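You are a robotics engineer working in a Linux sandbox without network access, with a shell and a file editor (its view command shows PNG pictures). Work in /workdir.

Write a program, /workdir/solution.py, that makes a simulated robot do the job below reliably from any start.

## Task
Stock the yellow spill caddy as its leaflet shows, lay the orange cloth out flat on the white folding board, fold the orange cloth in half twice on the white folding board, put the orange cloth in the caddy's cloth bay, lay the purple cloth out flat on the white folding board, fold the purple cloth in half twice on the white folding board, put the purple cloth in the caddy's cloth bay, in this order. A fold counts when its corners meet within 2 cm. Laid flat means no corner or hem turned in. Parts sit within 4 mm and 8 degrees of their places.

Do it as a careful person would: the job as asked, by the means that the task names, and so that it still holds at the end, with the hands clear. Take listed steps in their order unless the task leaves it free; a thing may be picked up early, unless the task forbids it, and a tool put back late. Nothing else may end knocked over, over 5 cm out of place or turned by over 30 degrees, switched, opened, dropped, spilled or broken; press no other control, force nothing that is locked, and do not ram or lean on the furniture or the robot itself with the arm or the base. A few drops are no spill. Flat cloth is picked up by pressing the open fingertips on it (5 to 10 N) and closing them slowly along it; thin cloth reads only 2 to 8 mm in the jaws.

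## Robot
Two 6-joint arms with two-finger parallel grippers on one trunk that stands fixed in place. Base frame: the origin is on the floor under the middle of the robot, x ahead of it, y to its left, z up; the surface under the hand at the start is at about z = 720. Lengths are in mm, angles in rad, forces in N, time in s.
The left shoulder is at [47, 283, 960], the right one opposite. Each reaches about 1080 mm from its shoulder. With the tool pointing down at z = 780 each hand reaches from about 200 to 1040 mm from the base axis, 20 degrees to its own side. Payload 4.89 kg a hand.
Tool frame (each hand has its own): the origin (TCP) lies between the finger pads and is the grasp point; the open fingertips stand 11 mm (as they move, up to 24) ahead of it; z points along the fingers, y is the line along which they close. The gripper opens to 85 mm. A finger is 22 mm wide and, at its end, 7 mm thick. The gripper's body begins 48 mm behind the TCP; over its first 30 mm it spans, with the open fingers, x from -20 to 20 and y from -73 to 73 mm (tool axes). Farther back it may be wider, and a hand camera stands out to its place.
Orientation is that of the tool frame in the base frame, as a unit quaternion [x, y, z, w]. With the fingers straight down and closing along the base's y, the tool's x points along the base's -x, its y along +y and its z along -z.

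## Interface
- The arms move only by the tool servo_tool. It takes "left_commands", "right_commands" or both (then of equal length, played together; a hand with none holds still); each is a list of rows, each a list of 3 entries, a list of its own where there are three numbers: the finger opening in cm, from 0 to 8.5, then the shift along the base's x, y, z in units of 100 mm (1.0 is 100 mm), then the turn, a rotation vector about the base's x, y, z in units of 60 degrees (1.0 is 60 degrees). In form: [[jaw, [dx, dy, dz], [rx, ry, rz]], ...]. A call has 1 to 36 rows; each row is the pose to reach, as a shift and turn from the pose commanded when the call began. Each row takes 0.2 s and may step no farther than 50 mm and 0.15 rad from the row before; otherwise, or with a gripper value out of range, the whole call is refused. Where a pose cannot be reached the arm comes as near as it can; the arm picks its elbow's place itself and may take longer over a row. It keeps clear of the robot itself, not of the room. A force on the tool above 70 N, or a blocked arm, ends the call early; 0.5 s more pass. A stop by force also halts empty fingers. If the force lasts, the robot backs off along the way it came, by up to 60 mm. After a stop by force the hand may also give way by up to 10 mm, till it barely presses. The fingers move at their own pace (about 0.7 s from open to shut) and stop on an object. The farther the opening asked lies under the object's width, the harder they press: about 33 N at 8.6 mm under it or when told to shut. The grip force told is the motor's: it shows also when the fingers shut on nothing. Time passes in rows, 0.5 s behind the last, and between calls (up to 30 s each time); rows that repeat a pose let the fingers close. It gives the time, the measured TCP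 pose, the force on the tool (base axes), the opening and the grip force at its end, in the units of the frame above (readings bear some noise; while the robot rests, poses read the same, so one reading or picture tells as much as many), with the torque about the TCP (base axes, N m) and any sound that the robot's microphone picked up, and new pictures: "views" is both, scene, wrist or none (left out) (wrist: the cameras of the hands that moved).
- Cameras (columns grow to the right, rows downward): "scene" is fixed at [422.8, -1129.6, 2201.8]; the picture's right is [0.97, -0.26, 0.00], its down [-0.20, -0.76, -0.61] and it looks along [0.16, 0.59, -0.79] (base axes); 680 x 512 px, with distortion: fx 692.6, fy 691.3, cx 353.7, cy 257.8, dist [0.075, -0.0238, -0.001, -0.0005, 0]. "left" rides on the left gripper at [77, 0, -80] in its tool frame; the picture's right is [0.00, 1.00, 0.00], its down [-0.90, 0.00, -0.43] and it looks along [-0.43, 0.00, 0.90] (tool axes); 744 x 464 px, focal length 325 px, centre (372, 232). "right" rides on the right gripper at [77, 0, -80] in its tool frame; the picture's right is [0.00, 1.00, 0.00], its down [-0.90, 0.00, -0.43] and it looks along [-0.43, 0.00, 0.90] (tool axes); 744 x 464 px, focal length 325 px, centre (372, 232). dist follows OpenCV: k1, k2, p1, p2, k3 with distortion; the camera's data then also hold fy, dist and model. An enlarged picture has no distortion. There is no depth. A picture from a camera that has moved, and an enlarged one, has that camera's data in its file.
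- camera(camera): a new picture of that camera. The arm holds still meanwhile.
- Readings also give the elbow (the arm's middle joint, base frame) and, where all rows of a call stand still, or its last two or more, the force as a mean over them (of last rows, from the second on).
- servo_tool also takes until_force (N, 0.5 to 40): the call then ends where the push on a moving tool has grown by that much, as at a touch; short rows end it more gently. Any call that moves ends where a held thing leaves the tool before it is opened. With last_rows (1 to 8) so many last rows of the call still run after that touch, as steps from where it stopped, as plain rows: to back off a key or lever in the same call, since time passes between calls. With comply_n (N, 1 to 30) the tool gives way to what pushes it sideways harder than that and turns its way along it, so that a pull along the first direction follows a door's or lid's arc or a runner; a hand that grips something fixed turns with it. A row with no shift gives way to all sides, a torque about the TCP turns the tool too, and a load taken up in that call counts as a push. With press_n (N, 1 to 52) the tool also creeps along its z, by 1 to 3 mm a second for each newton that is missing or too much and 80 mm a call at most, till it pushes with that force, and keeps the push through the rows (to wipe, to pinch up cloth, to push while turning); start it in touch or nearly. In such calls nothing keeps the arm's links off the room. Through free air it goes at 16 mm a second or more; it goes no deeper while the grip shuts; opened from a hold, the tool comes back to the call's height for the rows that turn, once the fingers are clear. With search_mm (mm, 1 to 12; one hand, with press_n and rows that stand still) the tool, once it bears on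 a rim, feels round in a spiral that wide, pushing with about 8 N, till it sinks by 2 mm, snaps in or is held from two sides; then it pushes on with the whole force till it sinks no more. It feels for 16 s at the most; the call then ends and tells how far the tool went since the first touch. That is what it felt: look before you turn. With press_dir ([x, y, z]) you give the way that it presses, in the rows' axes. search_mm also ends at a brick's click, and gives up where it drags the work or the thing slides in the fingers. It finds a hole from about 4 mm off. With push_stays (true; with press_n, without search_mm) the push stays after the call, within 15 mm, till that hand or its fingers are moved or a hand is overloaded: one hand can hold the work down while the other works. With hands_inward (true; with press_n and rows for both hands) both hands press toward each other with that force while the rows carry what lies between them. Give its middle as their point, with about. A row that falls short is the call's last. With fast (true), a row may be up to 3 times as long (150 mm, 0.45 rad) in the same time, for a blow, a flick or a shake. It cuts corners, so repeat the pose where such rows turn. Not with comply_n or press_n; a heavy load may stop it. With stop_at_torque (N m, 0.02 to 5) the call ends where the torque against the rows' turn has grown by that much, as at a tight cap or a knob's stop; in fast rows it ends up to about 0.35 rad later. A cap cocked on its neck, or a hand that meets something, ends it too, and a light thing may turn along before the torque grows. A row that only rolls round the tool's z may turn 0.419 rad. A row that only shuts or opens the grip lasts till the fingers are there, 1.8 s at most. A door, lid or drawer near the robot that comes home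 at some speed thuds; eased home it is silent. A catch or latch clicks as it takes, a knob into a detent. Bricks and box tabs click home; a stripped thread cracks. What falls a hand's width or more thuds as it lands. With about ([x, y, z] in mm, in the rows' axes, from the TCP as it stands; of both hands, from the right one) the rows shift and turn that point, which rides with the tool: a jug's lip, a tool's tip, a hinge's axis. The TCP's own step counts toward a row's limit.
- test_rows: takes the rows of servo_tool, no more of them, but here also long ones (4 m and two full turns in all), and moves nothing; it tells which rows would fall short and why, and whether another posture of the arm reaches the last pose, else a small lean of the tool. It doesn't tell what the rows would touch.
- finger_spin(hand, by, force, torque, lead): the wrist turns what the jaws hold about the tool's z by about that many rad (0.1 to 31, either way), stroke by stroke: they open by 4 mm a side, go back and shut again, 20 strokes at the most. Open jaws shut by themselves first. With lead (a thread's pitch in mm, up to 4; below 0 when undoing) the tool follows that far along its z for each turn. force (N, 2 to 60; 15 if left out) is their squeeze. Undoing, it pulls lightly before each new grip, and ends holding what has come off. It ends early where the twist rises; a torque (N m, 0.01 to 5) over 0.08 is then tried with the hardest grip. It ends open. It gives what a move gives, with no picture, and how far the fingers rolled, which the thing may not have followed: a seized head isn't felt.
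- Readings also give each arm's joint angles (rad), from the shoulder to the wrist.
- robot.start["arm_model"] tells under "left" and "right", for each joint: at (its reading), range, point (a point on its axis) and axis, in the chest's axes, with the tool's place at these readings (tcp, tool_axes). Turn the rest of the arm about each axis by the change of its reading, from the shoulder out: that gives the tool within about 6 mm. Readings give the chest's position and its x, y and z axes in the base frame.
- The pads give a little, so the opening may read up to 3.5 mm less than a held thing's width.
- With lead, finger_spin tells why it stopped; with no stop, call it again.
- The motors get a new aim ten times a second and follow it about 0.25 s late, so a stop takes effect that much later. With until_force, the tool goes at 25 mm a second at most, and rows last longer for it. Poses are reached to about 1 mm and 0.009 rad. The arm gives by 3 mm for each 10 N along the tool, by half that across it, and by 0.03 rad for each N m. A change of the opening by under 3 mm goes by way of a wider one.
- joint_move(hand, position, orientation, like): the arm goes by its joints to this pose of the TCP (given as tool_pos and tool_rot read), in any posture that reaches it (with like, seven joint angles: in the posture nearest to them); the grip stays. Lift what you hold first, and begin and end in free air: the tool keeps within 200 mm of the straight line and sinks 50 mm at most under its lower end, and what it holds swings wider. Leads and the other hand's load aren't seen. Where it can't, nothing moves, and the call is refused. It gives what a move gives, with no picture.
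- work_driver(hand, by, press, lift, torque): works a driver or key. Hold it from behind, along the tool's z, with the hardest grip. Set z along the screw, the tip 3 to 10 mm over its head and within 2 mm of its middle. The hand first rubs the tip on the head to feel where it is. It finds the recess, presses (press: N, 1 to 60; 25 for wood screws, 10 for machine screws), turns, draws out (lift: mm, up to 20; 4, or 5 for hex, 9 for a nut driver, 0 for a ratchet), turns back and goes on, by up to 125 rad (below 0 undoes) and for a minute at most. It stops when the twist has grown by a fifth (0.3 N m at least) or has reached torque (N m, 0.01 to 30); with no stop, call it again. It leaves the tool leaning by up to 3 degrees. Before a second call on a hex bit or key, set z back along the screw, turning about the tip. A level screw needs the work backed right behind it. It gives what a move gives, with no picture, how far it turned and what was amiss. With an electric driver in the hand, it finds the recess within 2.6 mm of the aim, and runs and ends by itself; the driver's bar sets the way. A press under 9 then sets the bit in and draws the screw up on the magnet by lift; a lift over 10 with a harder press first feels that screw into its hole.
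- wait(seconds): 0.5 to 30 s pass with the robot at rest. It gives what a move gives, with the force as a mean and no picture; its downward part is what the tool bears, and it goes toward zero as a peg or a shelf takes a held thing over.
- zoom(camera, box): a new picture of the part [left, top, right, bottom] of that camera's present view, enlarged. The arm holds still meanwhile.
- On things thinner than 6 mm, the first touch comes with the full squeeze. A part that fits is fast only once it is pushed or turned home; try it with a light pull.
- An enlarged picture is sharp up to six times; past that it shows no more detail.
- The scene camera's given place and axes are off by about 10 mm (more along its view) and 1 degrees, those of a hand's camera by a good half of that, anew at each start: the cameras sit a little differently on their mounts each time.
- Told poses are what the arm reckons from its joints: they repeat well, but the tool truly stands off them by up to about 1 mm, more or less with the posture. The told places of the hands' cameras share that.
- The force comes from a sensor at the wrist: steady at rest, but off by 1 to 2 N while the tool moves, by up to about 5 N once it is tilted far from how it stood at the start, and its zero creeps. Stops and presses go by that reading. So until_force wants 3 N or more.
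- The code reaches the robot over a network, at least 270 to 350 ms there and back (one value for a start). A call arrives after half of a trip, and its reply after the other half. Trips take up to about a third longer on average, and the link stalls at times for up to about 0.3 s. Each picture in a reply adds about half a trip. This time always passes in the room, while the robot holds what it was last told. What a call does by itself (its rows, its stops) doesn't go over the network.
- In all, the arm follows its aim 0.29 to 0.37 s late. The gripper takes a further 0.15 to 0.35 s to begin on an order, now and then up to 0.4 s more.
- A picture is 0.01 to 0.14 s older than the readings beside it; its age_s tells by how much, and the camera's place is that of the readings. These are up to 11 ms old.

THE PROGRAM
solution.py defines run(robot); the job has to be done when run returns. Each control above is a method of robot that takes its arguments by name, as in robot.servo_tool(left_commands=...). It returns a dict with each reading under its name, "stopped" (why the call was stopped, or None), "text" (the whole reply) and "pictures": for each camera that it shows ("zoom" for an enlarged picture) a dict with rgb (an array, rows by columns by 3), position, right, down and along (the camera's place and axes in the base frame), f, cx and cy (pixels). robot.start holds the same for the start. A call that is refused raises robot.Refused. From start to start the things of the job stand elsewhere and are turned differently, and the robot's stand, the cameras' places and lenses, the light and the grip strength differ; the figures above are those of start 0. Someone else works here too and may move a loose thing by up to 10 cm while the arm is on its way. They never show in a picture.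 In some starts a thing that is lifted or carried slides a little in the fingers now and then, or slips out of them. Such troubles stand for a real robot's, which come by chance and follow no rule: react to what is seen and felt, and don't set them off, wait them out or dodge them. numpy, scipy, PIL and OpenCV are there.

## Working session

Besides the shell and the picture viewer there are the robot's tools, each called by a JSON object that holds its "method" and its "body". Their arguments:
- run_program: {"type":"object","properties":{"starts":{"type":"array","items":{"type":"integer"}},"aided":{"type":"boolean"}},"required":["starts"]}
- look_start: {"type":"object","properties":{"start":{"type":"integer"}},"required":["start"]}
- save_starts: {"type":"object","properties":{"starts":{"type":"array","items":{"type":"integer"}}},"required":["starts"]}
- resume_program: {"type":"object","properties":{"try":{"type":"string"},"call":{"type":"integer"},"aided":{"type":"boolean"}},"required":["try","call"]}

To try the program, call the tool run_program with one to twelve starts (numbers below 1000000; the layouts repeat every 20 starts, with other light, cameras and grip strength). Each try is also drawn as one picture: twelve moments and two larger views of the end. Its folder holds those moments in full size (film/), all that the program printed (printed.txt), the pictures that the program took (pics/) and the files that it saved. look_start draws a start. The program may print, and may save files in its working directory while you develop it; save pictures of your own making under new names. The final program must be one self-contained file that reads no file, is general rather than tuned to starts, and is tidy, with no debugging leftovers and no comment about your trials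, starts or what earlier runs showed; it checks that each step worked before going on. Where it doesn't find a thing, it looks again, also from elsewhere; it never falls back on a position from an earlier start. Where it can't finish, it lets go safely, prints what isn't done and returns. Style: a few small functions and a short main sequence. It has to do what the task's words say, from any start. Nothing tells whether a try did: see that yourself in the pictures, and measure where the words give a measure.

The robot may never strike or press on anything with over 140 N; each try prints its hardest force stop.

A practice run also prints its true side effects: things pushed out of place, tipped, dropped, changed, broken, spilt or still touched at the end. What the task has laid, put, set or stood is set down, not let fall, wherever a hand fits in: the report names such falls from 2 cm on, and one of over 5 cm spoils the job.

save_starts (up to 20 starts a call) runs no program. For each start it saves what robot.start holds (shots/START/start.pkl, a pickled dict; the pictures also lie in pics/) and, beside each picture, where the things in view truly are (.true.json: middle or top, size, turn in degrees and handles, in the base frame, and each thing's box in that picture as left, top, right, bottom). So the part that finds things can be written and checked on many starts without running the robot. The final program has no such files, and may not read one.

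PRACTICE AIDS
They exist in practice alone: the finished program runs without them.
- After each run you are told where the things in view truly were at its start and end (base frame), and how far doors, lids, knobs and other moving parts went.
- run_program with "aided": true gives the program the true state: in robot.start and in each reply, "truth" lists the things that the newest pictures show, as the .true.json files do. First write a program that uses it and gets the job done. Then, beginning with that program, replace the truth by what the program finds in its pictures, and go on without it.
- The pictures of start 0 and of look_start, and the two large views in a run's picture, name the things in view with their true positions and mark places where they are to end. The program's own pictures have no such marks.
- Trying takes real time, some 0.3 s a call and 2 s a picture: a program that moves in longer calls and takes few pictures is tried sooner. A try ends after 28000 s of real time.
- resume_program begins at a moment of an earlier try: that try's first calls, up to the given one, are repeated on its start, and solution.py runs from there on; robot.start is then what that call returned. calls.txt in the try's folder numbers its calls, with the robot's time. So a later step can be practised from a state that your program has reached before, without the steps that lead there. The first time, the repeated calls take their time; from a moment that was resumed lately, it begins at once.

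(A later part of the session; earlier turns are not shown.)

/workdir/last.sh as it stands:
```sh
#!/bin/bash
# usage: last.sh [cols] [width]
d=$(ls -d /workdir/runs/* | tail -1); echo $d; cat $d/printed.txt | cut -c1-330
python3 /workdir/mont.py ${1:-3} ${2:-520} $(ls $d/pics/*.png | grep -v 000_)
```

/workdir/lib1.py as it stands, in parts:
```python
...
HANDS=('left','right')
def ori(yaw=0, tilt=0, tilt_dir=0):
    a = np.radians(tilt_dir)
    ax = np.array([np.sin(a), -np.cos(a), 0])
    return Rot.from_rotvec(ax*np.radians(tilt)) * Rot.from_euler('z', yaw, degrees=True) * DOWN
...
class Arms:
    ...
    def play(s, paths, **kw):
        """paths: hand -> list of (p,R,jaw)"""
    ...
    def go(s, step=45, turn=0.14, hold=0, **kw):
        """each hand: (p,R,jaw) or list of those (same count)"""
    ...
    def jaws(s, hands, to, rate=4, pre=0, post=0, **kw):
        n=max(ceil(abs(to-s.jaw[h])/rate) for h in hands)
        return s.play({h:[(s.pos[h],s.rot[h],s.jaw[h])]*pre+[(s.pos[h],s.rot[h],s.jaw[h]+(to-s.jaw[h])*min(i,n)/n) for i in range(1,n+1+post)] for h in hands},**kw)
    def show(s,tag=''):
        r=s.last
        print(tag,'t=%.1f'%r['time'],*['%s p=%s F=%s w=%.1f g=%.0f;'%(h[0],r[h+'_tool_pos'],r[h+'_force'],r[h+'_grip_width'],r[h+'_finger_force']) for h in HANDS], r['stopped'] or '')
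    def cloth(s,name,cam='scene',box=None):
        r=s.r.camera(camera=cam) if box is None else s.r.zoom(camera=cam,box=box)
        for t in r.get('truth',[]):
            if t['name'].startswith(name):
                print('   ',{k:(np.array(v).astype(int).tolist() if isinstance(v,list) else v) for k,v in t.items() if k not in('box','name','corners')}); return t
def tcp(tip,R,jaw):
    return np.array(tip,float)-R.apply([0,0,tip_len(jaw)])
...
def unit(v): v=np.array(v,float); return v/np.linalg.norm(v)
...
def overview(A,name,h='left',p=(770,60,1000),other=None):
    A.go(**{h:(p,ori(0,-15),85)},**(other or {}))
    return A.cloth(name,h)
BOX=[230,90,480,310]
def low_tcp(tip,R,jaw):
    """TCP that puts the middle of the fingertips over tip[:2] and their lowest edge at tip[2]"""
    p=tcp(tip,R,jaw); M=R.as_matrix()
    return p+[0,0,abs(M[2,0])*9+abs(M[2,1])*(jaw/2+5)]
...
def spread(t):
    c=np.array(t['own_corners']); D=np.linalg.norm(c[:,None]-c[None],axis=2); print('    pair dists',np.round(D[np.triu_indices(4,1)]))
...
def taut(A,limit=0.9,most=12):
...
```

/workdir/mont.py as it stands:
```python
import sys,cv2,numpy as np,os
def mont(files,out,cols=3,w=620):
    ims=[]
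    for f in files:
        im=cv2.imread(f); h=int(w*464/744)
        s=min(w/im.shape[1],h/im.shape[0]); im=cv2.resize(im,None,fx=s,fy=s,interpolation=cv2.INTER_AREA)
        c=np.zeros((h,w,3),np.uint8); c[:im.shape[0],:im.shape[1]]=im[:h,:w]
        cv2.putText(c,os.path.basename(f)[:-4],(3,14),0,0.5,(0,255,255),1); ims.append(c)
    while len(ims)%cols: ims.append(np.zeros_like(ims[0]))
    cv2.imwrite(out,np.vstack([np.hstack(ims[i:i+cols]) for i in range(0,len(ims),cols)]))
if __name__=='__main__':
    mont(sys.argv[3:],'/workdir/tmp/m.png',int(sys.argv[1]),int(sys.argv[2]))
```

{"method": "resume_program", "body": {"try": "runs/008_start0", "call": 23, "aided": true}}

```text
start 0: the program crashed; ended at 99 s after 6 calls; force stops 0; side effects: sk orange is still touched; picture: runs/021_start0/film.png
truly, at the start (base frame, mm): spill caddy middle [798.0, -406.0, 735.0], turned -102.0 degrees; granule shaker middle [936.0, -196.0, 772.0], turned -97.0 degrees; degreaser bottle middle [741.0, -199.0, 767.0], turned -84.0 degrees; glove tube middle [620.0, -204.0, 762.0], turned -105.0 degrees; waste bag tube middle [879.0, -211.0, 762.0], turned -90.0 degrees; test strip tube middle [834.0, -180.0, 755.0], turned -93.0 degrees; bag tie tube middle [692.0, -209.0, 757.0], turned -108.0 degrees; orange cloth middle [704.0, 321.0, 736.0], its own corners [[745.0, 402.0, 721.0], [621.0, 398.0, 721.0], [648.0, 230.0, 724.0], [787.0, 245.0, 747.0]], 34% lying open; white folding board top [785.0, 30.0, 723.0], turned -90.0 degrees; caddy's cloth bay top [805.0, -376.0, 724.0], turned -102.0 degrees; purple cloth middle [919.0, 318.0, 733.0], its own corners [[958.0, 425.0, 732.0], [866.0, 414.0, 721.0], [864.0, 229.0, 721.0], [1009.0, 255.0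, 721.0]], 34% lying open
truly, at the end (base frame, mm): spill caddy middle [798.0, -406.0, 735.0], turned -102.0 degrees; granule shaker middle [936.0, -196.0, 772.0], turned -97.0 degrees; degreaser bottle middle [741.0, -199.0, 767.0], turned -84.0 degrees; glove tube middle [620.0, -204.0, 762.0], turned -105.0 degrees; waste bag tube middle [879.0, -211.0, 762.0], turned -90.0 degrees; test strip tube middle [834.0, -180.0, 755.0], turned -93.0 degrees; bag tie tube middle [692.0, -209.0, 757.0], turned -108.0 degrees; orange cloth middle [758.0, 30.0, 725.0], its own corners [[901.0, 176.0, 725.0], [627.0, 145.0, 724.0], [620.0, -102.0, 724.0], [897.0, -98.0, 724.0]], 96% lying open; white folding board top [785.0, 30.0, 723.0], turned -90.0 degrees; caddy's cloth bay top [805.0, -376.0, 724.0], turned -102.0 degrees; purple cloth middle [919.0, 318.0, 733.0], its own corners [[958.0, 425.0, 732.0], [866.0, 414.0, 721.0], [864.0, 229.0, 721.0], [1009.0, 255.0, 721.0]], 34% lying open
press t=81.7 l p=[640.4, 134.8, 747.2] F=[-1.0, 0.4, 8.5] w=34.8 g=1; r p=[642.5, -94.6, 747.6] F=[-1.0, -1.6, 7.4] w=34.8 g=1; 
pinch t=90.5 l p=[640.6, 134.1, 748.4] F=[-0.6, -2.6, 8.0] w=2.4 g=33; r p=[642.7, -94.4, 748.4] F=[-0.3, 0.8, 6.2] w=0.0 g=6; 
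again t=97.4 l p=[640.7, 134.3, 748.4] F=[-0.6, -2.2, 8.5] w=2.4 g=32; r p=[642.4, -94.6, 749.2] F=[-0.4, -0.5, 0.4] w=1.9 g=0; 
up t=99.3 l p=[639.8, 135.6, 759.3] F=[0.3, -0.3, -0.4] w=2.4 g=32; r p=[642.5, -94.7, 760.2] F=[0.3, -0.5, -0.1] w=0.0 g=27; 
Traceback (most recent call last):
  File "solution.py", line 159, in run
    pinch6(A,{h:(g[h],R[h]) for h in HANDS},jaw=34,n=4,views='wrist')
    ~~~~~~^^^^^^^^^^^^^^^^^^^^^^^^^^^^^^^^^^^^^^^^^^^^^^^^^^^^^^^^^^^
  File "solution.py", line 142, in pinch6
    assert all(A.last[h+'_grip_width']>0.5 for h in spots)
           ~~~^^^^^^^^^^^^^^^^^^^^^^^^^^^^^^^^^^^^^^^^^^^^
AssertionError
```

```bash
cd /workdir; ./last.sh 3 520 >/dev/null
```

```text
(no output)
```

View /workdir/tmp/m.png

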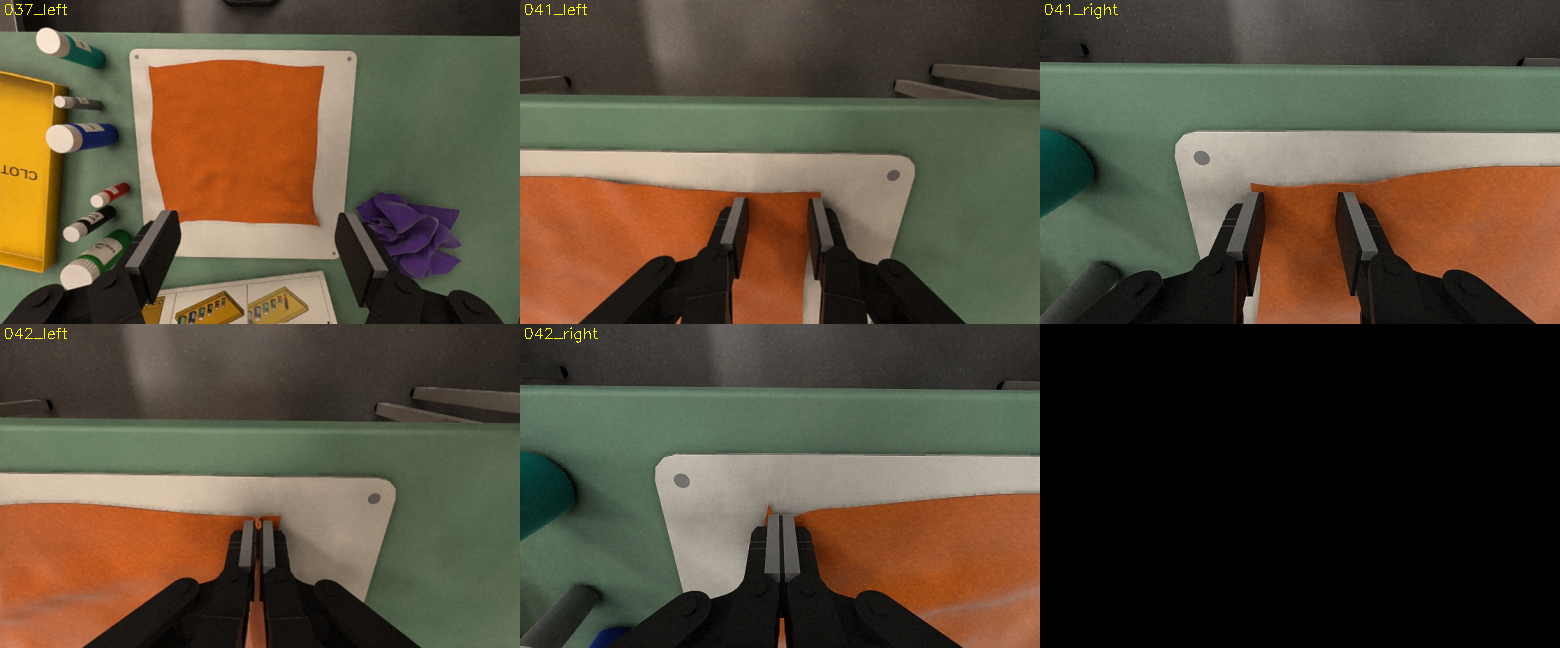

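```bash
cd /workdir; cat >> lib1.py <<'EOF'
def tq(A,h,tag):
    r=A.last; R=A.rot[h]; F=R.inv().apply(r[h+'_force']); T=R.inv().apply(r[h+'_torque'])
    print('   ',tag,'t=%.1f z=%.1f'%(r['time'],A.pos[h][2]),'Ft',F.round(1),'Tt',(T*1000).round(0),'w=%.1f g=%.0f'%(r[h+'_grip_width'],r[h+'_finger_force']),'tilt',np.degrees(R.apply([0,1,0])[2]).round(2))
EOF
cat lib1.py > solution.py; cat >> solution.py <<'EOF'
def trial(A,h,g,R,jaw,n,force=7,box=[272,240,472,400]):
    print(h,g.round(),jaw,n,force)
    A.go(**{h:[(low_tcp([*g,780],R,jaw),R,jaw),(low_tcp([*g,728],R,jaw),R,jaw)]},step=35,hold=2); tq(A,h,'free')
    A.jaws([h],jaw,pre=3,press_n=force); tq(A,h,'press')
    A.r.zoom(camera=h,box=box)
    A.jaws([h],0,rate=jaw/n+.01,press_n=force); tq(A,h,'shut')
    A.r.zoom(camera=h,box=box)
    A.go(**{h:(A.pos[h]+[0,0,15],None,None)},hold=1); tq(A,h,'up')
    A.r.zoom(camera=h,box=box)
    A.go(**{h:[(A.pos[h]-[0,0,11],None,None),(None,None,jaw+6),(None,None,jaw+6),(A.pos[h]+[0,0,60],None,None)]})
def run(robot):
    A = Arms(robot)
    t0=time.time()
    FL,NL,NR,FR=np.array([[899, 169], [628, 159], [631, -120], [906, -102]],float)
    A.go(left=([*NL,860],ori(-45),36))
    trial(A,'left',NL+[22,-22],ori(-45),36,5)
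    trial(A,'left',FL+[-22,-22],ori(45),36,5)
    t=overview(A,'orange',p=(770,30,960))
    A.go(left=([700,300,1000],ori(0),85),right=([*NR,860],ori(0),36))
    trial(A,'right',NR+[28,18],ori(90),40,5)
    print(time.time()-t0)
EOF
```

```text
(no output)
```

{"method": "resume_program", "body": {"try": "runs/008_start0", "call": 23, "aided": true}}

```text
start 0: the program ran to its end; ended at 127 s after 28 calls; force stops 0; side effects: none; picture: runs/022_start0/film.png
truly, at the start (base frame, mm): spill caddy middle [798.0, -406.0, 735.0], turned -102.0 degrees; granule shaker middle [936.0, -196.0, 772.0], turned -97.0 degrees; degreaser bottle middle [741.0, -199.0, 767.0], turned -84.0 degrees; glove tube middle [620.0, -204.0, 762.0], turned -105.0 degrees; waste bag tube middle [879.0, -211.0, 762.0], turned -90.0 degrees; test strip tube middle [834.0, -180.0, 755.0], turned -93.0 degrees; bag tie tube middle [692.0, -209.0, 757.0], turned -108.0 degrees; orange cloth middle [704.0, 321.0, 736.0], its own corners [[745.0, 402.0, 721.0], [621.0, 398.0, 721.0], [648.0, 230.0, 724.0], [787.0, 245.0, 747.0]], 34% lying open; white folding board top [785.0, 30.0, 723.0], turned -90.0 degrees; caddy's cloth bay top [805.0, -376.0, 724.0], turned -102.0 degrees; purple cloth middle [919.0, 318.0, 733.0], its own corners [[958.0, 425.0, 732.0], [866.0, 414.0, 721.0], [864.0, 229.0, 721.0], [1009.0, 255.0, 721.0]], 34% lying open
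truly, at the end (base frame, mm): spill caddy middle [798.0, -406.0, 735.0], turned -102.0 degrees; granule shaker middle [936.0, -196.0, 772.0], turned -97.0 degrees; degreaser bottle middle [741.0, -199.0, 767.0], turned -84.0 degrees; glove tube middle [620.0, -204.0, 762.0], turned -105.0 degrees; waste bag tube middle [879.0, -211.0, 762.0], turned -90.0 degrees; test strip tube middle [834.0, -180.0, 755.0], turned -93.0 degrees; bag tie tube middle [692.0, -209.0, 757.0], turned -108.0 degrees; orange cloth middle [755.0, 28.0, 725.0], its own corners [[903.0, 168.0, 726.0], [625.0, 169.0, 731.0], [625.0, -106.0, 724.0], [891.0, -101.0, 724.0]], 97% lying open; white folding board top [785.0, 30.0, 723.0], turned -90.0 degrees; caddy's cloth bay top [805.0, -376.0, 724.0], turned -102.0 degrees; purple cloth middle [919.0, 318.0, 733.0], its own corners [[958.0, 425.0, 732.0], [866.0, 414.0, 721.0], [864.0, 229.0, 721.0], [1009.0, 255.0, 721.0]], 34% lying open
left [650. 137.] 36 5 7
    free t=79.4 z=751.0 Ft [-0.4 -0.1 -0.2] Tt [-42.  56. -10.] w=36.5 g=0 tilt -0.3
    press t=81.2 z=747.0 Ft [ 0.1 -0.4 -8.9] Tt [-92.  21.   0.] w=36.7 g=0 tilt -0.06
    shut t=84.9 z=748.1 Ft [ 1.5 -0.8 -8.7] Tt [14. 71. 30.] w=1.9 g=31 tilt -0.17
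    up t=86.8 z=759.6 Ft [-0.5 -0.2  0.5] Tt [-50.  78.  30.] w=1.9 g=30 tilt -0.21
left [877. 147.] 36 5 7
    free t=94.4 z=750.6 Ft [ 0.3 -0.3  0.1] Tt [-50. -49.  10.] w=35.9 g=0 tilt 0.07
    press t=96.2 z=746.7 Ft [ 1.1  0.9 -8.4] Tt [-162.    8.  -21.] w=36.5 g=1 tilt 0.13
    shut t=100.1 z=748.1 Ft [ 0.3  0.7 -7.1] Tt [-64.  35.  -0.] w=2.4 g=26 tilt -0.11
    up t=102.1 z=759.0 Ft [-0.1  0.   0.2] Tt [-21.  21.  10.] w=2.4 g=26 tilt -0.11
    {'centre': [759, 32, 725], 'top_z': 737.0, 'own_corners': [[901, 174, 730], [628, 171, 731], [626, -106, 725], [904, -87, 724]], 'lies_open': 0.97}
right [ 659. -102.] 40 5 7
    free t=115.5 z=750.1 Ft [ 0.3 -0.3 -0.2] Tt [-30. -30. -40.] w=40.5 g=0 tilt 0.16
    press t=117.4 z=746.8 Ft [ 1.8  1.6 -8.4] Tt [  10. -140.  -50.] w=40.8 g=1 tilt 0.0
    shut t=121.5 z=748.7 Ft [ 1.7  0.4 -7.2] Tt [ -60. -150.  -19.] w=2.4 g=33 tilt -0.24
    up t=123.5 z=759.9 Ft [0.5 0.1 0.2] Tt [ -0. -60. -10.] w=2.4 g=33 tilt -0.08
115.62386989593506
```

```bash
cd /workdir; ./last.sh 4 400 >/dev/null
```

```text
(no output)
```

View /workdir/tmp/m.png

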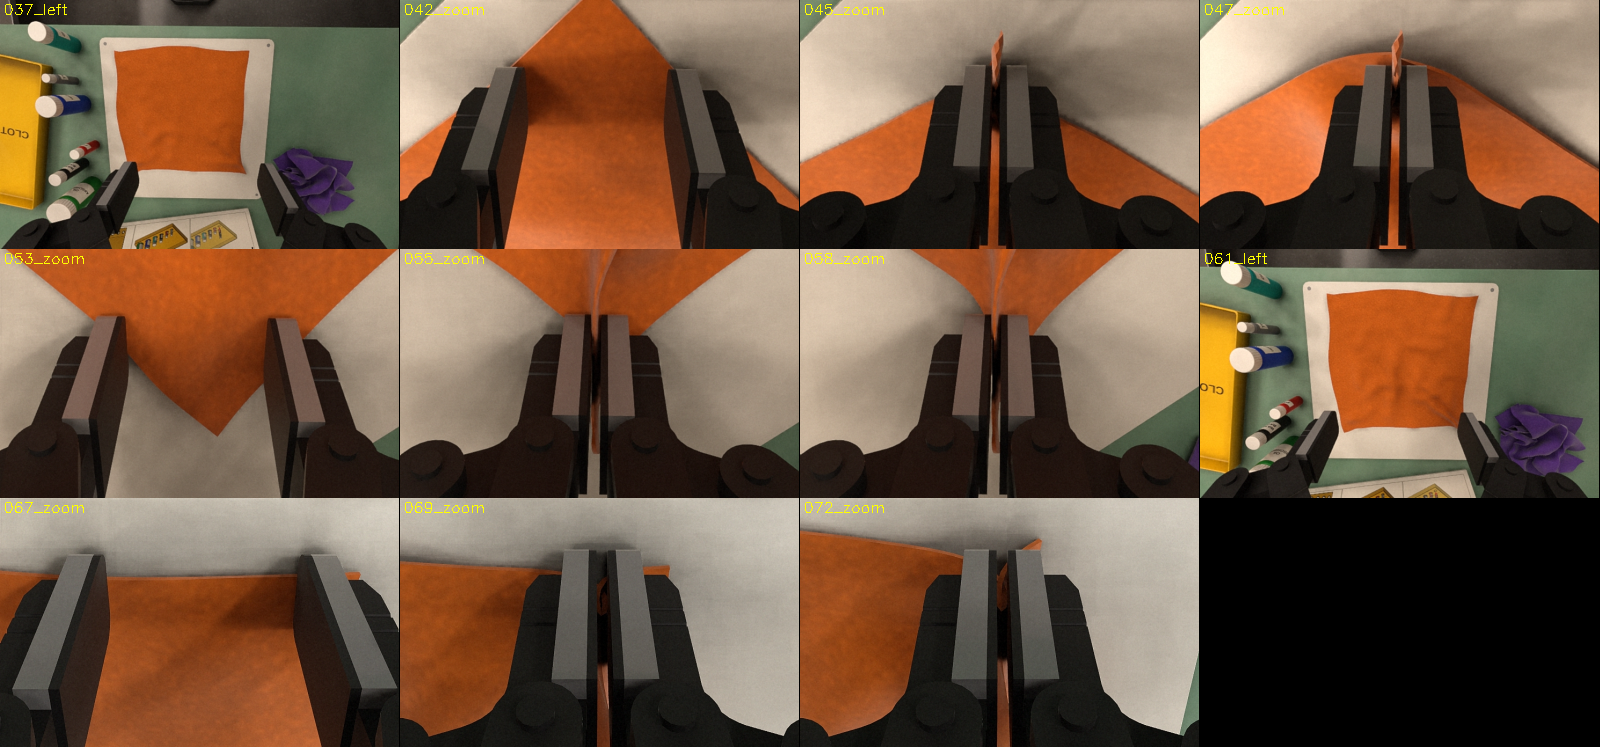

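```bash
cd /workdir; cat >> lib1.py <<'EOF'
def pinch7(A, spots, jaw=36, force=7, z=724, n=5, views=None, drift=0, check=True):
    V={'views':views} if views else {}
    A.go(**{h:[(low_tcp([*g,780],R,jaw),R,jaw),(low_tcp([*g,z+3],R,jaw),R,jaw)] for h,(g,R) in spots.items()},step=35)
    A.jaws(list(spots),jaw,pre=3,press_n=force,**V); A.show('press')
    mid=np.mean([g for g,R in spots.values()],axis=0)
    D={h:unit(mid-g)*drift if drift else np.zeros(2) for h,(g,R) in spots.items()}
    A.play({h:[(A.pos[h]+[*(D[h]*min(1,i/n)),0],A.rot[h],jaw*max(0,1-i/n)) for i in range(1,n+2)] for h in spots},press_n=force,**V); A.show('pinch')
    A.go(**{h:(A.pos[h]+[0,0,15],None,None) for h in spots},hold=1); A.show('up')
    if check: assert all(A.last[h+'_grip_width']>0.5 for h in spots)
EOF
cat lib1.py > solution.py; cat >> solution.py <<'EOF'
def run(robot):
    A = Arms(robot)
    t0=time.time()
    FL,NL,NR,FR=np.array([[899, 169], [628, 159], [631, -120], [906, -102]],float)
    k=20
    g={'left':NL+[k,-k],'right':NR+[k,k]}
    R={'left':ori(-45),'right':ori(45)}; S={'left':1,'right':-1}
    A.go(**{h:([*g[h],860],R[h],36) for h in HANDS})
    pinch7(A,{h:(g[h],R[h]) for h in HANDS},jaw=36,n=5,drift=13,views='wrist')
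    w=taut(A)-2
    def both(pts,**kw): return A.go(**{h:[([x,30+S[h]*w,747+z],None,None) for x,z in pts] for h in HANDS},**kw)
    both([(680,100),(740,290),(640,290)],step=30,hold=3); A.show('hang'); A.cloth('orange',box=BOX)
    both([(660,255),(740,185),(820,130),(800,100),(750,65)],step=18,views='wrist'); A.show('half')
    t=A.cloth('orange','left'); c=np.array(t['own_corners'])[:,:2]
    mid=(c[0]+c[3])/2; e=unit(c[0]-c[3]); n=np.array([e[1],-e[0]])
    T={h:mid+S[h]*w*e+n*k for h in HANDS}; print(T)
    A.go(**{h:[([*(T[h]+n*8),747+20],None,None),([*T[h],747+7],None,None)] for h in HANDS},step=15,views='wrist'); A.show('laid')
    A.go(**{h:(A.pos[h]+[0,0,1],None,40) for h in HANDS},hold=3,views='wrist'); A.show('open')
    A.go(**{h:(A.pos[h]+[0,0,60],None,None) for h in HANDS},step=25)
    t=overview(A,'orange',p=(740,30,930),other={'right':([650,-350,1000],ori(0),85)}); spread(t)
    print(time.time()-t0)
EOF
```

```text
(no output)
```

{"method": "resume_program", "body": {"try": "runs/008_start0", "call": 23, "aided": true}}

```text
start 0: the program ran to its end; ended at 111 s after 16 calls; force stops 0; side effects: none; picture: runs/023_start0/film.png
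truly, at the start (base frame, mm): spill caddy middle [798.0, -406.0, 735.0], turned -102.0 degrees; granule shaker middle [936.0, -196.0, 772.0], turned -97.0 degrees; degreaser bottle middle [741.0, -199.0, 767.0], turned -84.0 degrees; glove tube middle [620.0, -204.0, 762.0], turned -105.0 degrees; waste bag tube middle [879.0, -211.0, 762.0], turned -90.0 degrees; test strip tube middle [834.0, -180.0, 755.0], turned -93.0 degrees; bag tie tube middle [692.0, -209.0, 757.0], turned -108.0 degrees; orange cloth middle [704.0, 321.0, 736.0], its own corners [[745.0, 402.0, 721.0], [621.0, 398.0, 721.0], [648.0, 230.0, 724.0], [787.0, 245.0, 747.0]], 34% lying open; white folding board top [785.0, 30.0, 723.0], turned -90.0 degrees; caddy's cloth bay top [805.0, -376.0, 724.0], turned -102.0 degrees; purple cloth middle [919.0, 318.0, 733.0], its own corners [[958.0, 425.0, 732.0], [866.0, 414.0, 721.0], [864.0, 229.0, 721.0], [1009.0, 255.0, 721.0]], 34% lying open
truly, at the end (base frame, mm): spill caddy middle [798.0, -406.0, 735.0], turned -102.0 degrees; granule shaker middle [936.0, -196.0, 772.0], turned -97.0 degrees; degreaser bottle middle [741.0, -199.0, 767.0], turned -84.0 degrees; glove tube middle [620.0, -204.0, 762.0], turned -105.0 degrees; waste bag tube middle [879.0, -211.0, 762.0], turned -90.0 degrees; test strip tube middle [834.0, -180.0, 755.0], turned -93.0 degrees; bag tie tube middle [692.0, -209.0, 757.0], turned -108.0 degrees; orange cloth middle [770.0, 39.0, 728.0], its own corners [[696.0, 182.0, 729.0], [710.0, 175.0, 742.0], [709.0, -90.0, 731.0], [706.0, -95.0, 725.0]], 50% lying open; white folding board top [785.0, 30.0, 723.0], turned -90.0 degrees; caddy's cloth bay top [805.0, -376.0, 724.0], turned -102.0 degrees; purple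 cloth middle [919.0, 318.0, 733.0], its own corners [[958.0, 425.0, 732.0], [866.0, 414.0, 721.0], [864.0, 229.0, 721.0], [1009.0, 255.0, 721.0]], 34% lying open; spill kit leaflet middle [1116.0, -14.0, 853.0], turned -81.0 degrees
press t=81.9 l p=[647.4, 140.1, 746.9] F=[0.3, 0.0, 8.4] w=36.5 g=1; r p=[651.5, -98.9, 747.3] F=[-1.6, -1.2, 9.5] w=36.7 g=1; 
pinch t=84.5 l p=[648.3, 127.8, 748.3] F=[0.3, 1.6, 7.1] w=2.7 g=4; r p=[651.8, -86.2, 748.7] F=[0.4, -1.8, 7.1] w=2.7 g=5; 
up t=86.2 l p=[647.4, 126.9, 759.6] F=[0.4, -0.6, -0.5] w=2.7 g=3; r p=[650.8, -86.0, 761.0] F=[0.0, 0.1, -0.4] w=2.7 g=5; 
   sep 212.9 tension 0.4
   sep 217.3 tension 0.7
   sep 223.0 tension 1.8
hang t=94.0 l p=[640.0, 139.7, 1037.2] F=[0.0, -0.8, -0.6] w=2.7 g=4; r p=[639.9, -79.7, 1037.5] F=[0.2, 0.2, -0.6] w=2.7 g=5; 
    {'centre': [658, 32, 917], 'top_z': 1022.0, 'own_corners': [[664, 178, 789], [617, 156, 1020], [618, -103, 1012], [674, -91, 785]], 'lies_open': 0.19}
half t=100.0 l p=[749.3, 139.9, 812.2] F=[0.5, -0.8, -0.4] w=2.7 g=4; r p=[749.3, -79.4, 812.2] F=[0.3, -0.1, 0.2] w=2.7 g=5; 
    {'centre': [779, 33, 746], 'top_z': 797.0, 'own_corners': [[703, 181, 730], [726, 156, 795], [728, -103, 786], [705, -94, 724]], 'lies_open': 0.49}
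{'left': array([723.20300419, 153.1596496 ]), 'right': array([724.795938 , -65.8687482])}
laid t=103.3 l p=[723.7, 152.8, 753.6] F=[0.4, -0.8, 0.4] w=2.7 g=3; r p=[725.5, -65.5, 753.7] F=[0.2, -0.2, 0.2] w=2.7 g=4; 
open t=105.4 l p=[723.6, 153.2, 754.6] F=[0.1, -0.3, 0.0] w=39.7 g=0; r p=[725.5, -65.7, 753.8] F=[0.4, -0.5, 0.2] w=40.0 g=0; 
    {'centre': [770, 39, 728], 'top_z': 748.0, 'own_corners': [[696, 182, 729], [710, 175, 742], [709, -90, 731], [706, -95, 725]], 'lies_open': 0.5}
    pair dists [ 20. 272. 277. 265. 271.   8.]
116.00010085105896
```

```bash
cd /workdir; ./last.sh 4 400 >/dev/null
```

```text
(no output)
```

View /workdir/tmp/m.png

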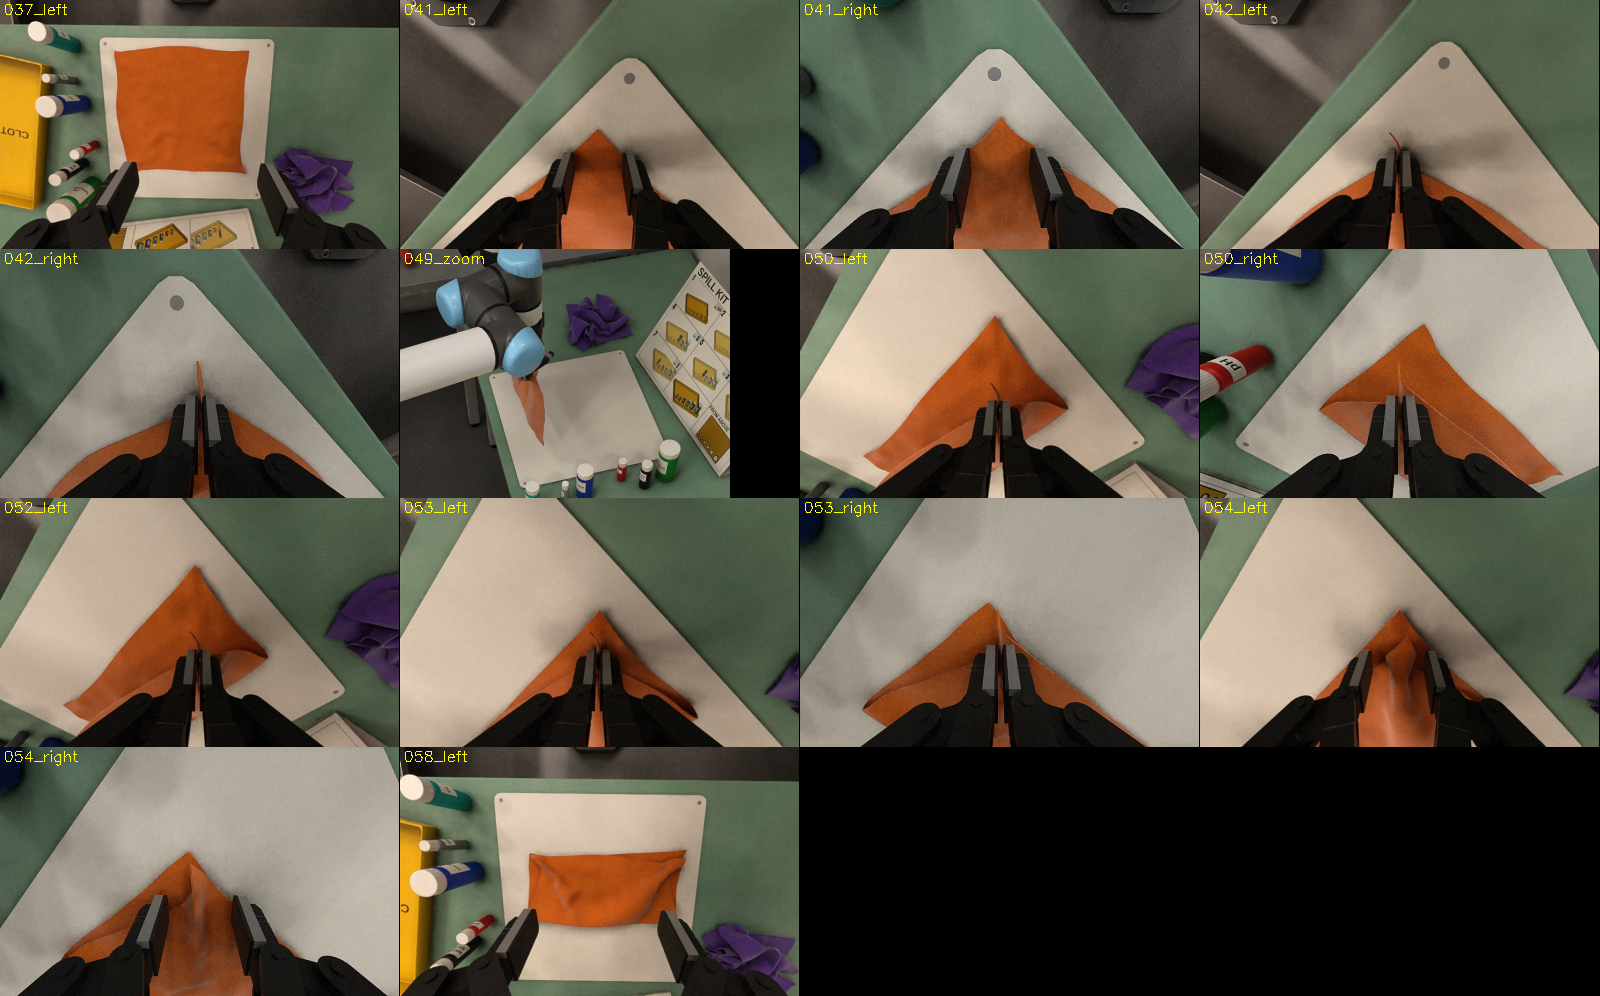

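```bash
cd /workdir; cat lib1.py > solution.py; cat >> solution.py <<'EOF'
def run(robot):
    A = Arms(robot)
    t0=time.time()
    t=A.cloth('orange','left')
    yc=25
    g={'left':np.array([846,yc]),'right':np.array([746,yc])}
    R={'left':ori(180-1e-3,0),'right':ori(0,20,0)}
    A.go(left=([846,200,950],ori(-90),60))
    A.go(left=([846,yc,850],R['left'],60),right=([700,-100,900],R['right'],60))
    A.go(right=(low_tcp([746,yc,820],R['right'],60),None,None)); A.show('over')
    pinch7(A,{h:(g[h],R[h]) for h in HANDS},jaw=60,n=6,force=9,z=727,views='wrist')
    P=dict(A.pos)
    def both(pts,**kw): return A.go(**{h:[(P[h]+[0,y,z-12],None,None) for y,z in pts] for h in HANDS},**kw)
    both([(0,150)],step=25,hold=3,views='both'); A.show('hang'); A.cloth('orange',box=BOX)
    both([(-30,135),(0,105),(40,60),(70,25),(85,10)],step=18,views='wrist'); A.show('laid')
    A.go(**{h:(A.pos[h]+[0,0,1],None,40) for h in HANDS},hold=3,views='wrist'); A.show('open')
    A.go(**{h:(A.pos[h]+[0,0,80],None,None) for h in HANDS},step=25)
    A.go(right=([650,-350,1000],ori(0),85))
    A.go(left=([800,100,950],ori(-90),85))
    t=overview(A,'orange',p=(780,50,900)); spread(t)
    print(time.time()-t0)
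EOF
```

```text
(no output)
```

{"method": "resume_program", "body": {"try": "runs/014_start0", "call": 35, "aided": true}}

```text
start 0: the program crashed; ended at 127 s after 8 calls; force stops 0; side effects: none; picture: runs/024_start0/film.png
truly, at the start (base frame, mm): spill caddy middle [798.0, -406.0, 735.0], turned -102.0 degrees; granule shaker middle [936.0, -196.0, 772.0], turned -97.0 degrees; degreaser bottle middle [741.0, -199.0, 767.0], turned -84.0 degrees; glove tube middle [620.0, -204.0, 762.0], turned -105.0 degrees; waste bag tube middle [879.0, -211.0, 762.0], turned -90.0 degrees; test strip tube middle [834.0, -180.0, 755.0], turned -93.0 degrees; bag tie tube middle [692.0, -209.0, 757.0], turned -108.0 degrees; orange cloth middle [704.0, 321.0, 736.0], its own corners [[745.0, 402.0, 721.0], [621.0, 398.0, 721.0], [648.0, 230.0, 724.0], [787.0, 245.0, 747.0]], 34% lying open; white folding board top [785.0, 30.0, 723.0], turned -90.0 degrees; caddy's cloth bay top [805.0, -376.0, 724.0], turned -102.0 degrees; purple cloth middle [919.0, 318.0, 733.0], its own corners [[958.0, 425.0, 732.0], [866.0, 414.0, 721.0], [864.0, 229.0, 721.0], [1009.0, 255.0, 721.0]], 34% lying open
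truly, at the end (base frame, mm): spill caddy middle [798.0, -406.0, 735.0], turned -102.0 degrees; granule shaker middle [936.0, -196.0, 772.0], turned -97.0 degrees; degreaser bottle middle [741.0, -199.0, 767.0], turned -84.0 degrees; glove tube middle [620.0, -204.0, 762.0], turned -105.0 degrees; waste bag tube middle [879.0, -211.0, 762.0], turned -90.0 degrees; test strip tube middle [834.0, -180.0, 755.0], turned -93.0 degrees; bag tie tube middle [692.0, -209.0, 757.0], turned -108.0 degrees; orange cloth middle [793.0, 19.0, 726.0], its own corners [[730.0, 169.0, 727.0], [727.0, 160.0, 729.0], [729.0, -120.0, 728.0], [728.0, -108.0, 724.0]], 53% lying open; white folding board top [785.0, 30.0, 723.0], turned -90.0 degrees; caddy's cloth bay top [805.0, -376.0, 724.0], turned -102.0 degrees; purple cloth middle [919.0, 318.0, 733.0], its own corners [[958.0, 425.0, 732.0], [866.0, 414.0, 721.0], [864.0, 229.0, 721.0], [1009.0, 255.0, 721.0]], 34% lying open; spill kit leaflet middle [1116.0, -14.0, 853.0], turned -81.0 degrees
    {'centre': [793, 19, 726], 'top_z': 739.0, 'own_corners': [[730, 169, 727], [727, 160, 729], [729, -120, 728], [728, -108, 724]], 'lies_open': 0.53}
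over t=117.8 l p=[846.0, 25.3, 850.1] F=[0.1, -0.2, 0.0] w=59.9 g=0; r p=[739.8, 25.1, 840.2] F=[-0.2, -0.6, 0.3] w=59.9 g=0; 
  ! ['left hand out of reach, approached as far as the arm can: row 1 (row 1: the arm would meet the other arm; short by 14.0 mm and 0.0 rad)']
press t=120.8 l p=[845.7, 25.1, 823.0] F=[0.1, -0.3, -0.2] w=59.9 g=0; r p=[744.4, 24.7, 808.1] F=[-0.4, -1.0, 1.2] w=59.9 g=0; 
pinch t=125.0 l p=[847.6, 27.8, 800.4] F=[0.9, 1.0, 1.4] w=0.0 g=25; r p=[748.3, 25.7, 787.3] F=[-1.9, -0.9, -0.6] w=0.0 g=27; 
up t=126.8 l p=[847.8, 27.2, 815.7] F=[0.1, -0.2, -0.3] w=0.0 g=25; r p=[749.1, 25.0, 803.0] F=[-0.5, -1.0, 0.0] w=0.0 g=26; 
Traceback (most recent call last):
  File "solution.py", line 173, in run
    pinch7(A,{h:(g[h],R[h]) for h in HANDS},jaw=60,n=6,force=9,z=727,views='wrist')
    ~~~~~~^^^^^^^^^^^^^^^^^^^^^^^^^^^^^^^^^^^^^^^^^^^^^^^^^^^^^^^^^^^^^^^^^^^^^^^^^
  File "solution.py", line 162, in pinch7
    if check: assert all(A.last[h+'_grip_width']>0.5 for h in spots)
                     ~~~^^^^^^^^^^^^^^^^^^^^^^^^^^^^^^^^^^^^^^^^^^^^
AssertionError
```

```bash
cd /workdir; ./last.sh 4 400 >/dev/null
```

```text
(no output)
```

View /workdir/tmp/m.png

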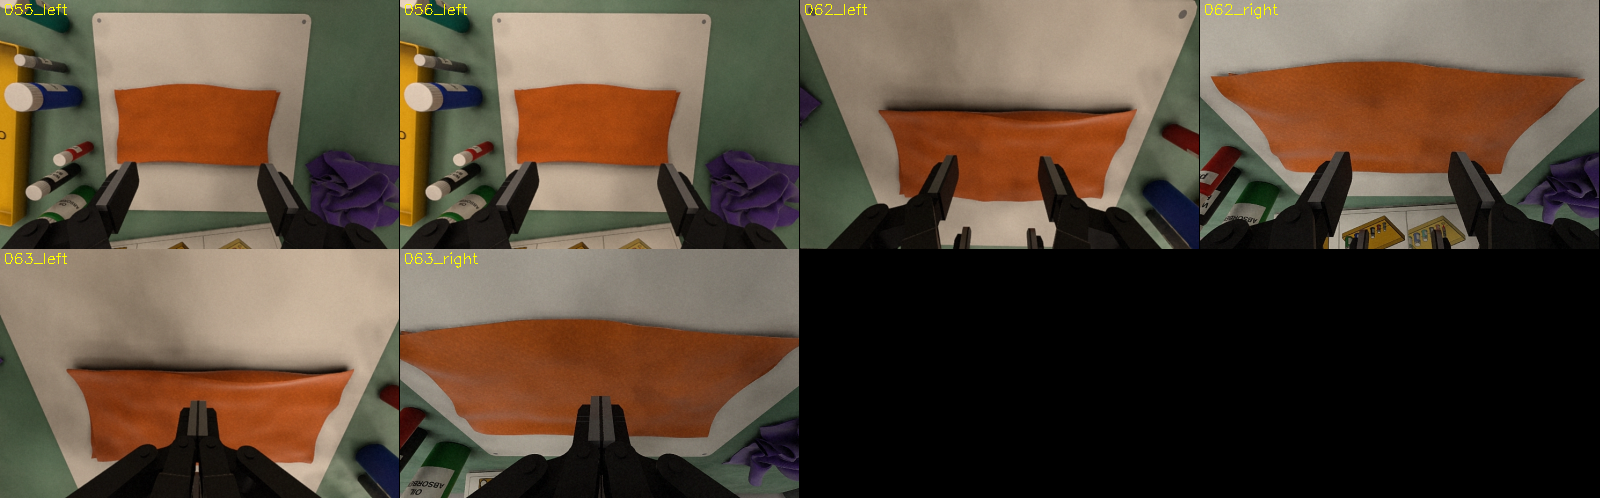

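```bash
cd /workdir; cat >> lib1.py <<'EOF'
def test(A,**goals):
    """goals: hand -> list of (p,R)"""
    cmd={h+'_commands':[[4,((np.array(p)-A.pos[h])/100).tolist(),((R*A.rot[h].inv()).as_rotvec()/np.radians(60)).tolist()] for p,R in G] for h,G in goals.items()}
    return A.r.test_rows(**cmd)['text'].replace('\n',' ')[:200]
EOF
cat lib1.py > solution.py; cat >> solution.py <<'EOF'
def run(robot):
    A = Arms(robot)
    A.go(left=([800,250,950],ori(-90),60),right=([700,-250,950],ori(90),60))
    print('along y')
    for x in (700,800):
      for sep in (60,80,100):
        for t in (0,10,20):
            Rl,Rr=ori(-90,t,-90),ori(90,t,90)
            print(x,sep,t,test(A,left=[(tcp([x,30+sep/2+60,724],Rl,30),Rl),(tcp([x,30+sep/2,724],Rl,30),Rl)],right=[(tcp([x,30-sep/2-60,724],Rr,30),Rr),(tcp([x,30-sep/2,724],Rr,30),Rr)]))
    A.go(left=([800,250,950],ori(179),60),right=([700,-250,950],ori(0),60))
    print('along x')
    for x in (690,):
      for sep in (100,):
        for tl in (0,10,20):
          for tr in (10,20,30):
            Rl,Rr=ori(179,tl,180),ori(0,tr,0)
            print(x,sep,tl,tr,test(A,left=[(tcp([x+sep/2+40,30,724],Rl,30),Rl),(tcp([x+sep/2,30,724],Rl,30),Rl)],right=[(tcp([x-sep/2-60,30,724],Rr,30),Rr),(tcp([x-sep/2,30,724],Rr,30),Rr)]))
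EOF
```

```text
(no output)
```

{"method": "resume_program", "body": {"try": "runs/014_start0", "call": 35, "aided": true}}

```text
start 0: the program ran to its end; ended at 125 s after 29 calls; force stops 0; side effects: none; picture: runs/025_start0/film.png
truly, at the start (base frame, mm): spill caddy middle [798.0, -406.0, 735.0], turned -102.0 degrees; granule shaker middle [936.0, -196.0, 772.0], turned -97.0 degrees; degreaser bottle middle [741.0, -199.0, 767.0], turned -84.0 degrees; glove tube middle [620.0, -204.0, 762.0], turned -105.0 degrees; waste bag tube middle [879.0, -211.0, 762.0], turned -90.0 degrees; test strip tube middle [834.0, -180.0, 755.0], turned -93.0 degrees; bag tie tube middle [692.0, -209.0, 757.0], turned -108.0 degrees; orange cloth middle [704.0, 321.0, 736.0], its own corners [[745.0, 402.0, 721.0], [621.0, 398.0, 721.0], [648.0, 230.0, 724.0], [787.0, 245.0, 747.0]], 34% lying open; white folding board top [785.0, 30.0, 723.0], turned -90.0 degrees; caddy's cloth bay top [805.0, -376.0, 724.0], turned -102.0 degrees; purple cloth middle [919.0, 318.0, 733.0], its own corners [[958.0, 425.0, 732.0], [866.0, 414.0, 721.0], [864.0, 229.0, 721.0], [1009.0, 255.0, 721.0]], 34% lying open
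truly, at the end (base frame, mm): spill caddy middle [798.0, -406.0, 735.0], turned -102.0 degrees; granule shaker middle [936.0, -196.0, 772.0], turned -97.0 degrees; degreaser bottle middle [741.0, -199.0, 767.0], turned -84.0 degrees; glove tube middle [620.0, -204.0, 762.0], turned -105.0 degrees; waste bag tube middle [879.0, -211.0, 762.0], turned -90.0 degrees; test strip tube middle [834.0, -180.0, 755.0], turned -93.0 degrees; bag tie tube middle [692.0, -209.0, 757.0], turned -108.0 degrees; orange cloth middle [793.0, 19.0, 726.0], its own corners [[730.0, 169.0, 727.0], [727.0, 160.0, 729.0], [729.0, -120.0, 728.0], [728.0, -108.0, 724.0]], 53% lying open; white folding board top [785.0, 30.0, 723.0], turned -90.0 degrees; caddy's cloth bay top [805.0, -376.0, 724.0], turned -102.0 degrees; purple cloth middle [919.0, 318.0, 733.0], its own corners [[958.0, 425.0, 732.0], [866.0, 414.0, 721.0], [864.0, 229.0, 721.0], [1009.0, 255.0, 721.0]], 34% lying open; spill kit leaflet middle [1116.0, -14.0, 853.0], turned -81.0 degrees
along y
700 60 0 every row is in reach
700 60 10 every row is in reach
700 60 20 every row is in reach
700 80 0 every row is in reach
700 80 10 every row is in reach
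700 80 20 every row is in reach
700 100 0 every row is in reach
700 100 10 every row is in reach
700 100 20 every row is in reach
800 60 0 every row is in reach
800 60 10 every row is in reach
800 60 20 every row is in reach
800 80 0 every row is in reach
800 80 10 every row is in reach
800 80 20 every row is in reach
800 100 0 every row is in reach
800 100 10 every row is in reach
800 100 20 every row is in reach
along x
690 100 0 10 left hand would fall short: row 2 (row 2: the arm would meet the other arm; short by 11.0 mm and 0.0 rad; another posture of the arm reaches the last pose) right hand would fall short: row 2 (row 2: t
690 100 0 20 every row is in reach
690 100 0 30 every row is in reach
690 100 10 10 every row is in reach
690 100 10 20 every row is in reach
690 100 10 30 every row is in reach
690 100 20 10 every row is in reach
690 100 20 20 every row is in reach
690 100 20 30 every row is in reach
```

```bash
cd /workdir; tail -3 runs/017_start0/calls.txt; cat lib1.py > solution.py; cat >> solution.py <<'EOF'
def run(robot):
    A = Arms(robot)
    t0=time.time()
    t=A.cloth('orange','left')
    xc=770
    g={'left':np.array([xc,124]),'right':np.array([xc,28])}
    R={'left':ori(-90,15,-90),'right':ori(90,15,90)}
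    A.go(left=([xc,200,900],R['left'],60),right=([xc,-60,900],R['right'],60))
    pinch7(A,{h:(g[h],R[h]) for h in HANDS},jaw=60,n=6,force=9,z=727,views='both')
    P=dict(A.pos)
    def both(pts,**kw): return A.go(**{h:[(P[h]+[x,0,z-12],None,None) for x,z in pts] for h in HANDS},**kw)
    both([(0,150)],step=25,hold=3,views='wrist'); A.show('hang'); A.cloth('orange',box=BOX)
    both([(-30,135),(0,105),(40,60),(70,25),(85,10)],step=18,views='wrist'); A.show('laid')
    A.go(**{h:(A.pos[h]+[0,0,1],None,40) for h in HANDS},hold=3,views='wrist'); A.show('open')
    A.go(**{h:(A.pos[h]+[0,0,80],None,None) for h in HANDS},step=25)
    A.go(right=([650,-350,1000],ori(0),85))
    t=overview(A,'orange',p=(780,50,900)); spread(t)
    print(time.time()-t0)
EOF
```

```text
34 108.5 s servo_tool
35 111.0 s servo_tool
36 111.3 s camera
```

{"method": "resume_program", "body": {"try": "runs/017_start0", "call": 36, "aided": true}}

```text
start 0: the program ran to its end; ended at 150 s after 14 calls; force stops 0; side effects: none; picture: runs/026_start0/film.png
truly, at the start (base frame, mm): spill caddy middle [798.0, -406.0, 735.0], turned -102.0 degrees; granule shaker middle [936.0, -196.0, 772.0], turned -97.0 degrees; degreaser bottle middle [741.0, -199.0, 767.0], turned -84.0 degrees; glove tube middle [620.0, -204.0, 762.0], turned -105.0 degrees; waste bag tube middle [879.0, -211.0, 762.0], turned -90.0 degrees; test strip tube middle [834.0, -180.0, 755.0], turned -93.0 degrees; bag tie tube middle [692.0, -209.0, 757.0], turned -108.0 degrees; orange cloth middle [704.0, 321.0, 736.0], its own corners [[745.0, 402.0, 721.0], [621.0, 398.0, 721.0], [648.0, 230.0, 724.0], [787.0, 245.0, 747.0]], 34% lying open; white folding board top [785.0, 30.0, 723.0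], turned -90.0 degrees; caddy's cloth bay top [805.0, -376.0, 724.0], turned -102.0 degrees; purple cloth middle [919.0, 318.0, 733.0], its own corners [[958.0, 425.0, 732.0], [866.0, 414.0, 721.0], [864.0, 229.0, 721.0], [1009.0, 255.0, 721.0]], 34% lying open
truly, at the end (base frame, mm): spill caddy middle [798.0, -406.0, 735.0], turned -102.0 degrees; granule shaker middle [936.0, -196.0, 772.0], turned -97.0 degrees; degreaser bottle middle [741.0, -199.0, 767.0], turned -84.0 degrees; glove tube middle [620.0, -204.0, 762.0], turned -105.0 degrees; waste bag tube middle [879.0, -211.0, 762.0], turned -90.0 degrees; test strip tube middle [834.0, -180.0, 755.0], turned -93.0 degrees; bag tie tube middle [692.0, -209.0, 757.0], turned -108.0 degrees; orange cloth middle [813.0, 77.0, 733.0], its own corners [[811.0, 57.0, 724.0], [750.0, 8.0, 724.0], [728.0, 7.0, 726.0], [832.0, 15.0, 724.0]], 29% lying open; white folding board top [785.0, 30.0, 723.0], turned -90.0 degrees; caddy's cloth bay top [805.0, -376.0, 724.0], turned -102.0 degrees; purple cloth middle [919.0, 318.0, 733.0], its own corners [[958.0, 425.0, 732.0], [866.0, 414.0, 721.0], [864.0, 229.0, 721.0], [1009.0, 255.0, 721.0]], 34% lying open; spill kit leaflet middle [1116.0, -14.0, 853.0], turned -81.0 degrees
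    {'centre': [762, 74, 726], 'top_z': 738.0, 'own_corners': [[917, 33, 729], [640, 2, 724], [623, -1, 726], [900, 5, 724]], 'lies_open': 0.56}
press t=119.6 l p=[770.6, 126.1, 744.6] F=[-0.1, 0.6, 9.1] w=61.3 g=2; r p=[770.4, 25.1, 745.3] F=[-0.1, -2.1, 10.1] w=61.3 g=2; 
pinch t=128.9 l p=[770.6, 126.5, 750.1] F=[-0.1, -0.7, 8.9] w=3.5 g=11; r p=[770.3, 24.4, 750.4] F=[-0.3, -1.3, 8.7] w=3.5 g=13; 
up t=130.9 l p=[769.6, 126.4, 760.0] F=[0.3, -0.5, -0.9] w=3.5 g=10; r p=[770.1, 24.6, 759.6] F=[0.4, 0.3, -0.4] w=3.5 g=13; 
hang t=133.7 l p=[769.8, 126.4, 897.6] F=[0.2, -0.5, -0.8] w=3.5 g=10; r p=[769.8, 24.2, 897.6] F=[0.0, -0.2, -0.1] w=3.5 g=13; 
    {'centre': [771, 77, 826], 'top_z': 900.0, 'own_corners': [[795, 58, 740], [784, 13, 766], [764, 13, 750], [783, 12, 773]], 'lies_open': 0.1}
laid t=138.4 l p=[854.7, 126.7, 758.7] F=[-0.3, -0.1, 0.6] w=3.5 g=10; r p=[854.8, 24.4, 758.2] F=[-0.7, -0.1, 0.9] w=3.5 g=13; 
open t=140.6 l p=[854.7, 126.7, 758.7] F=[0.1, -0.3, -0.3] w=40.5 g=0; r p=[854.7, 24.3, 758.3] F=[-0.1, -0.4, 0.3] w=40.5 g=0; 
    {'centre': [813, 77, 733], 'top_z': 752.0, 'own_corners': [[811, 57, 724], [750, 8, 724], [728, 7, 726], [832, 15, 724]], 'lies_open': 0.29}
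    pair dists [ 78.  97.  47.  22.  82. 104.]
124.65629386901855
```

```bash
cd /workdir; ./last.sh 4 400 >/dev/null
```

```text
(no output)
```

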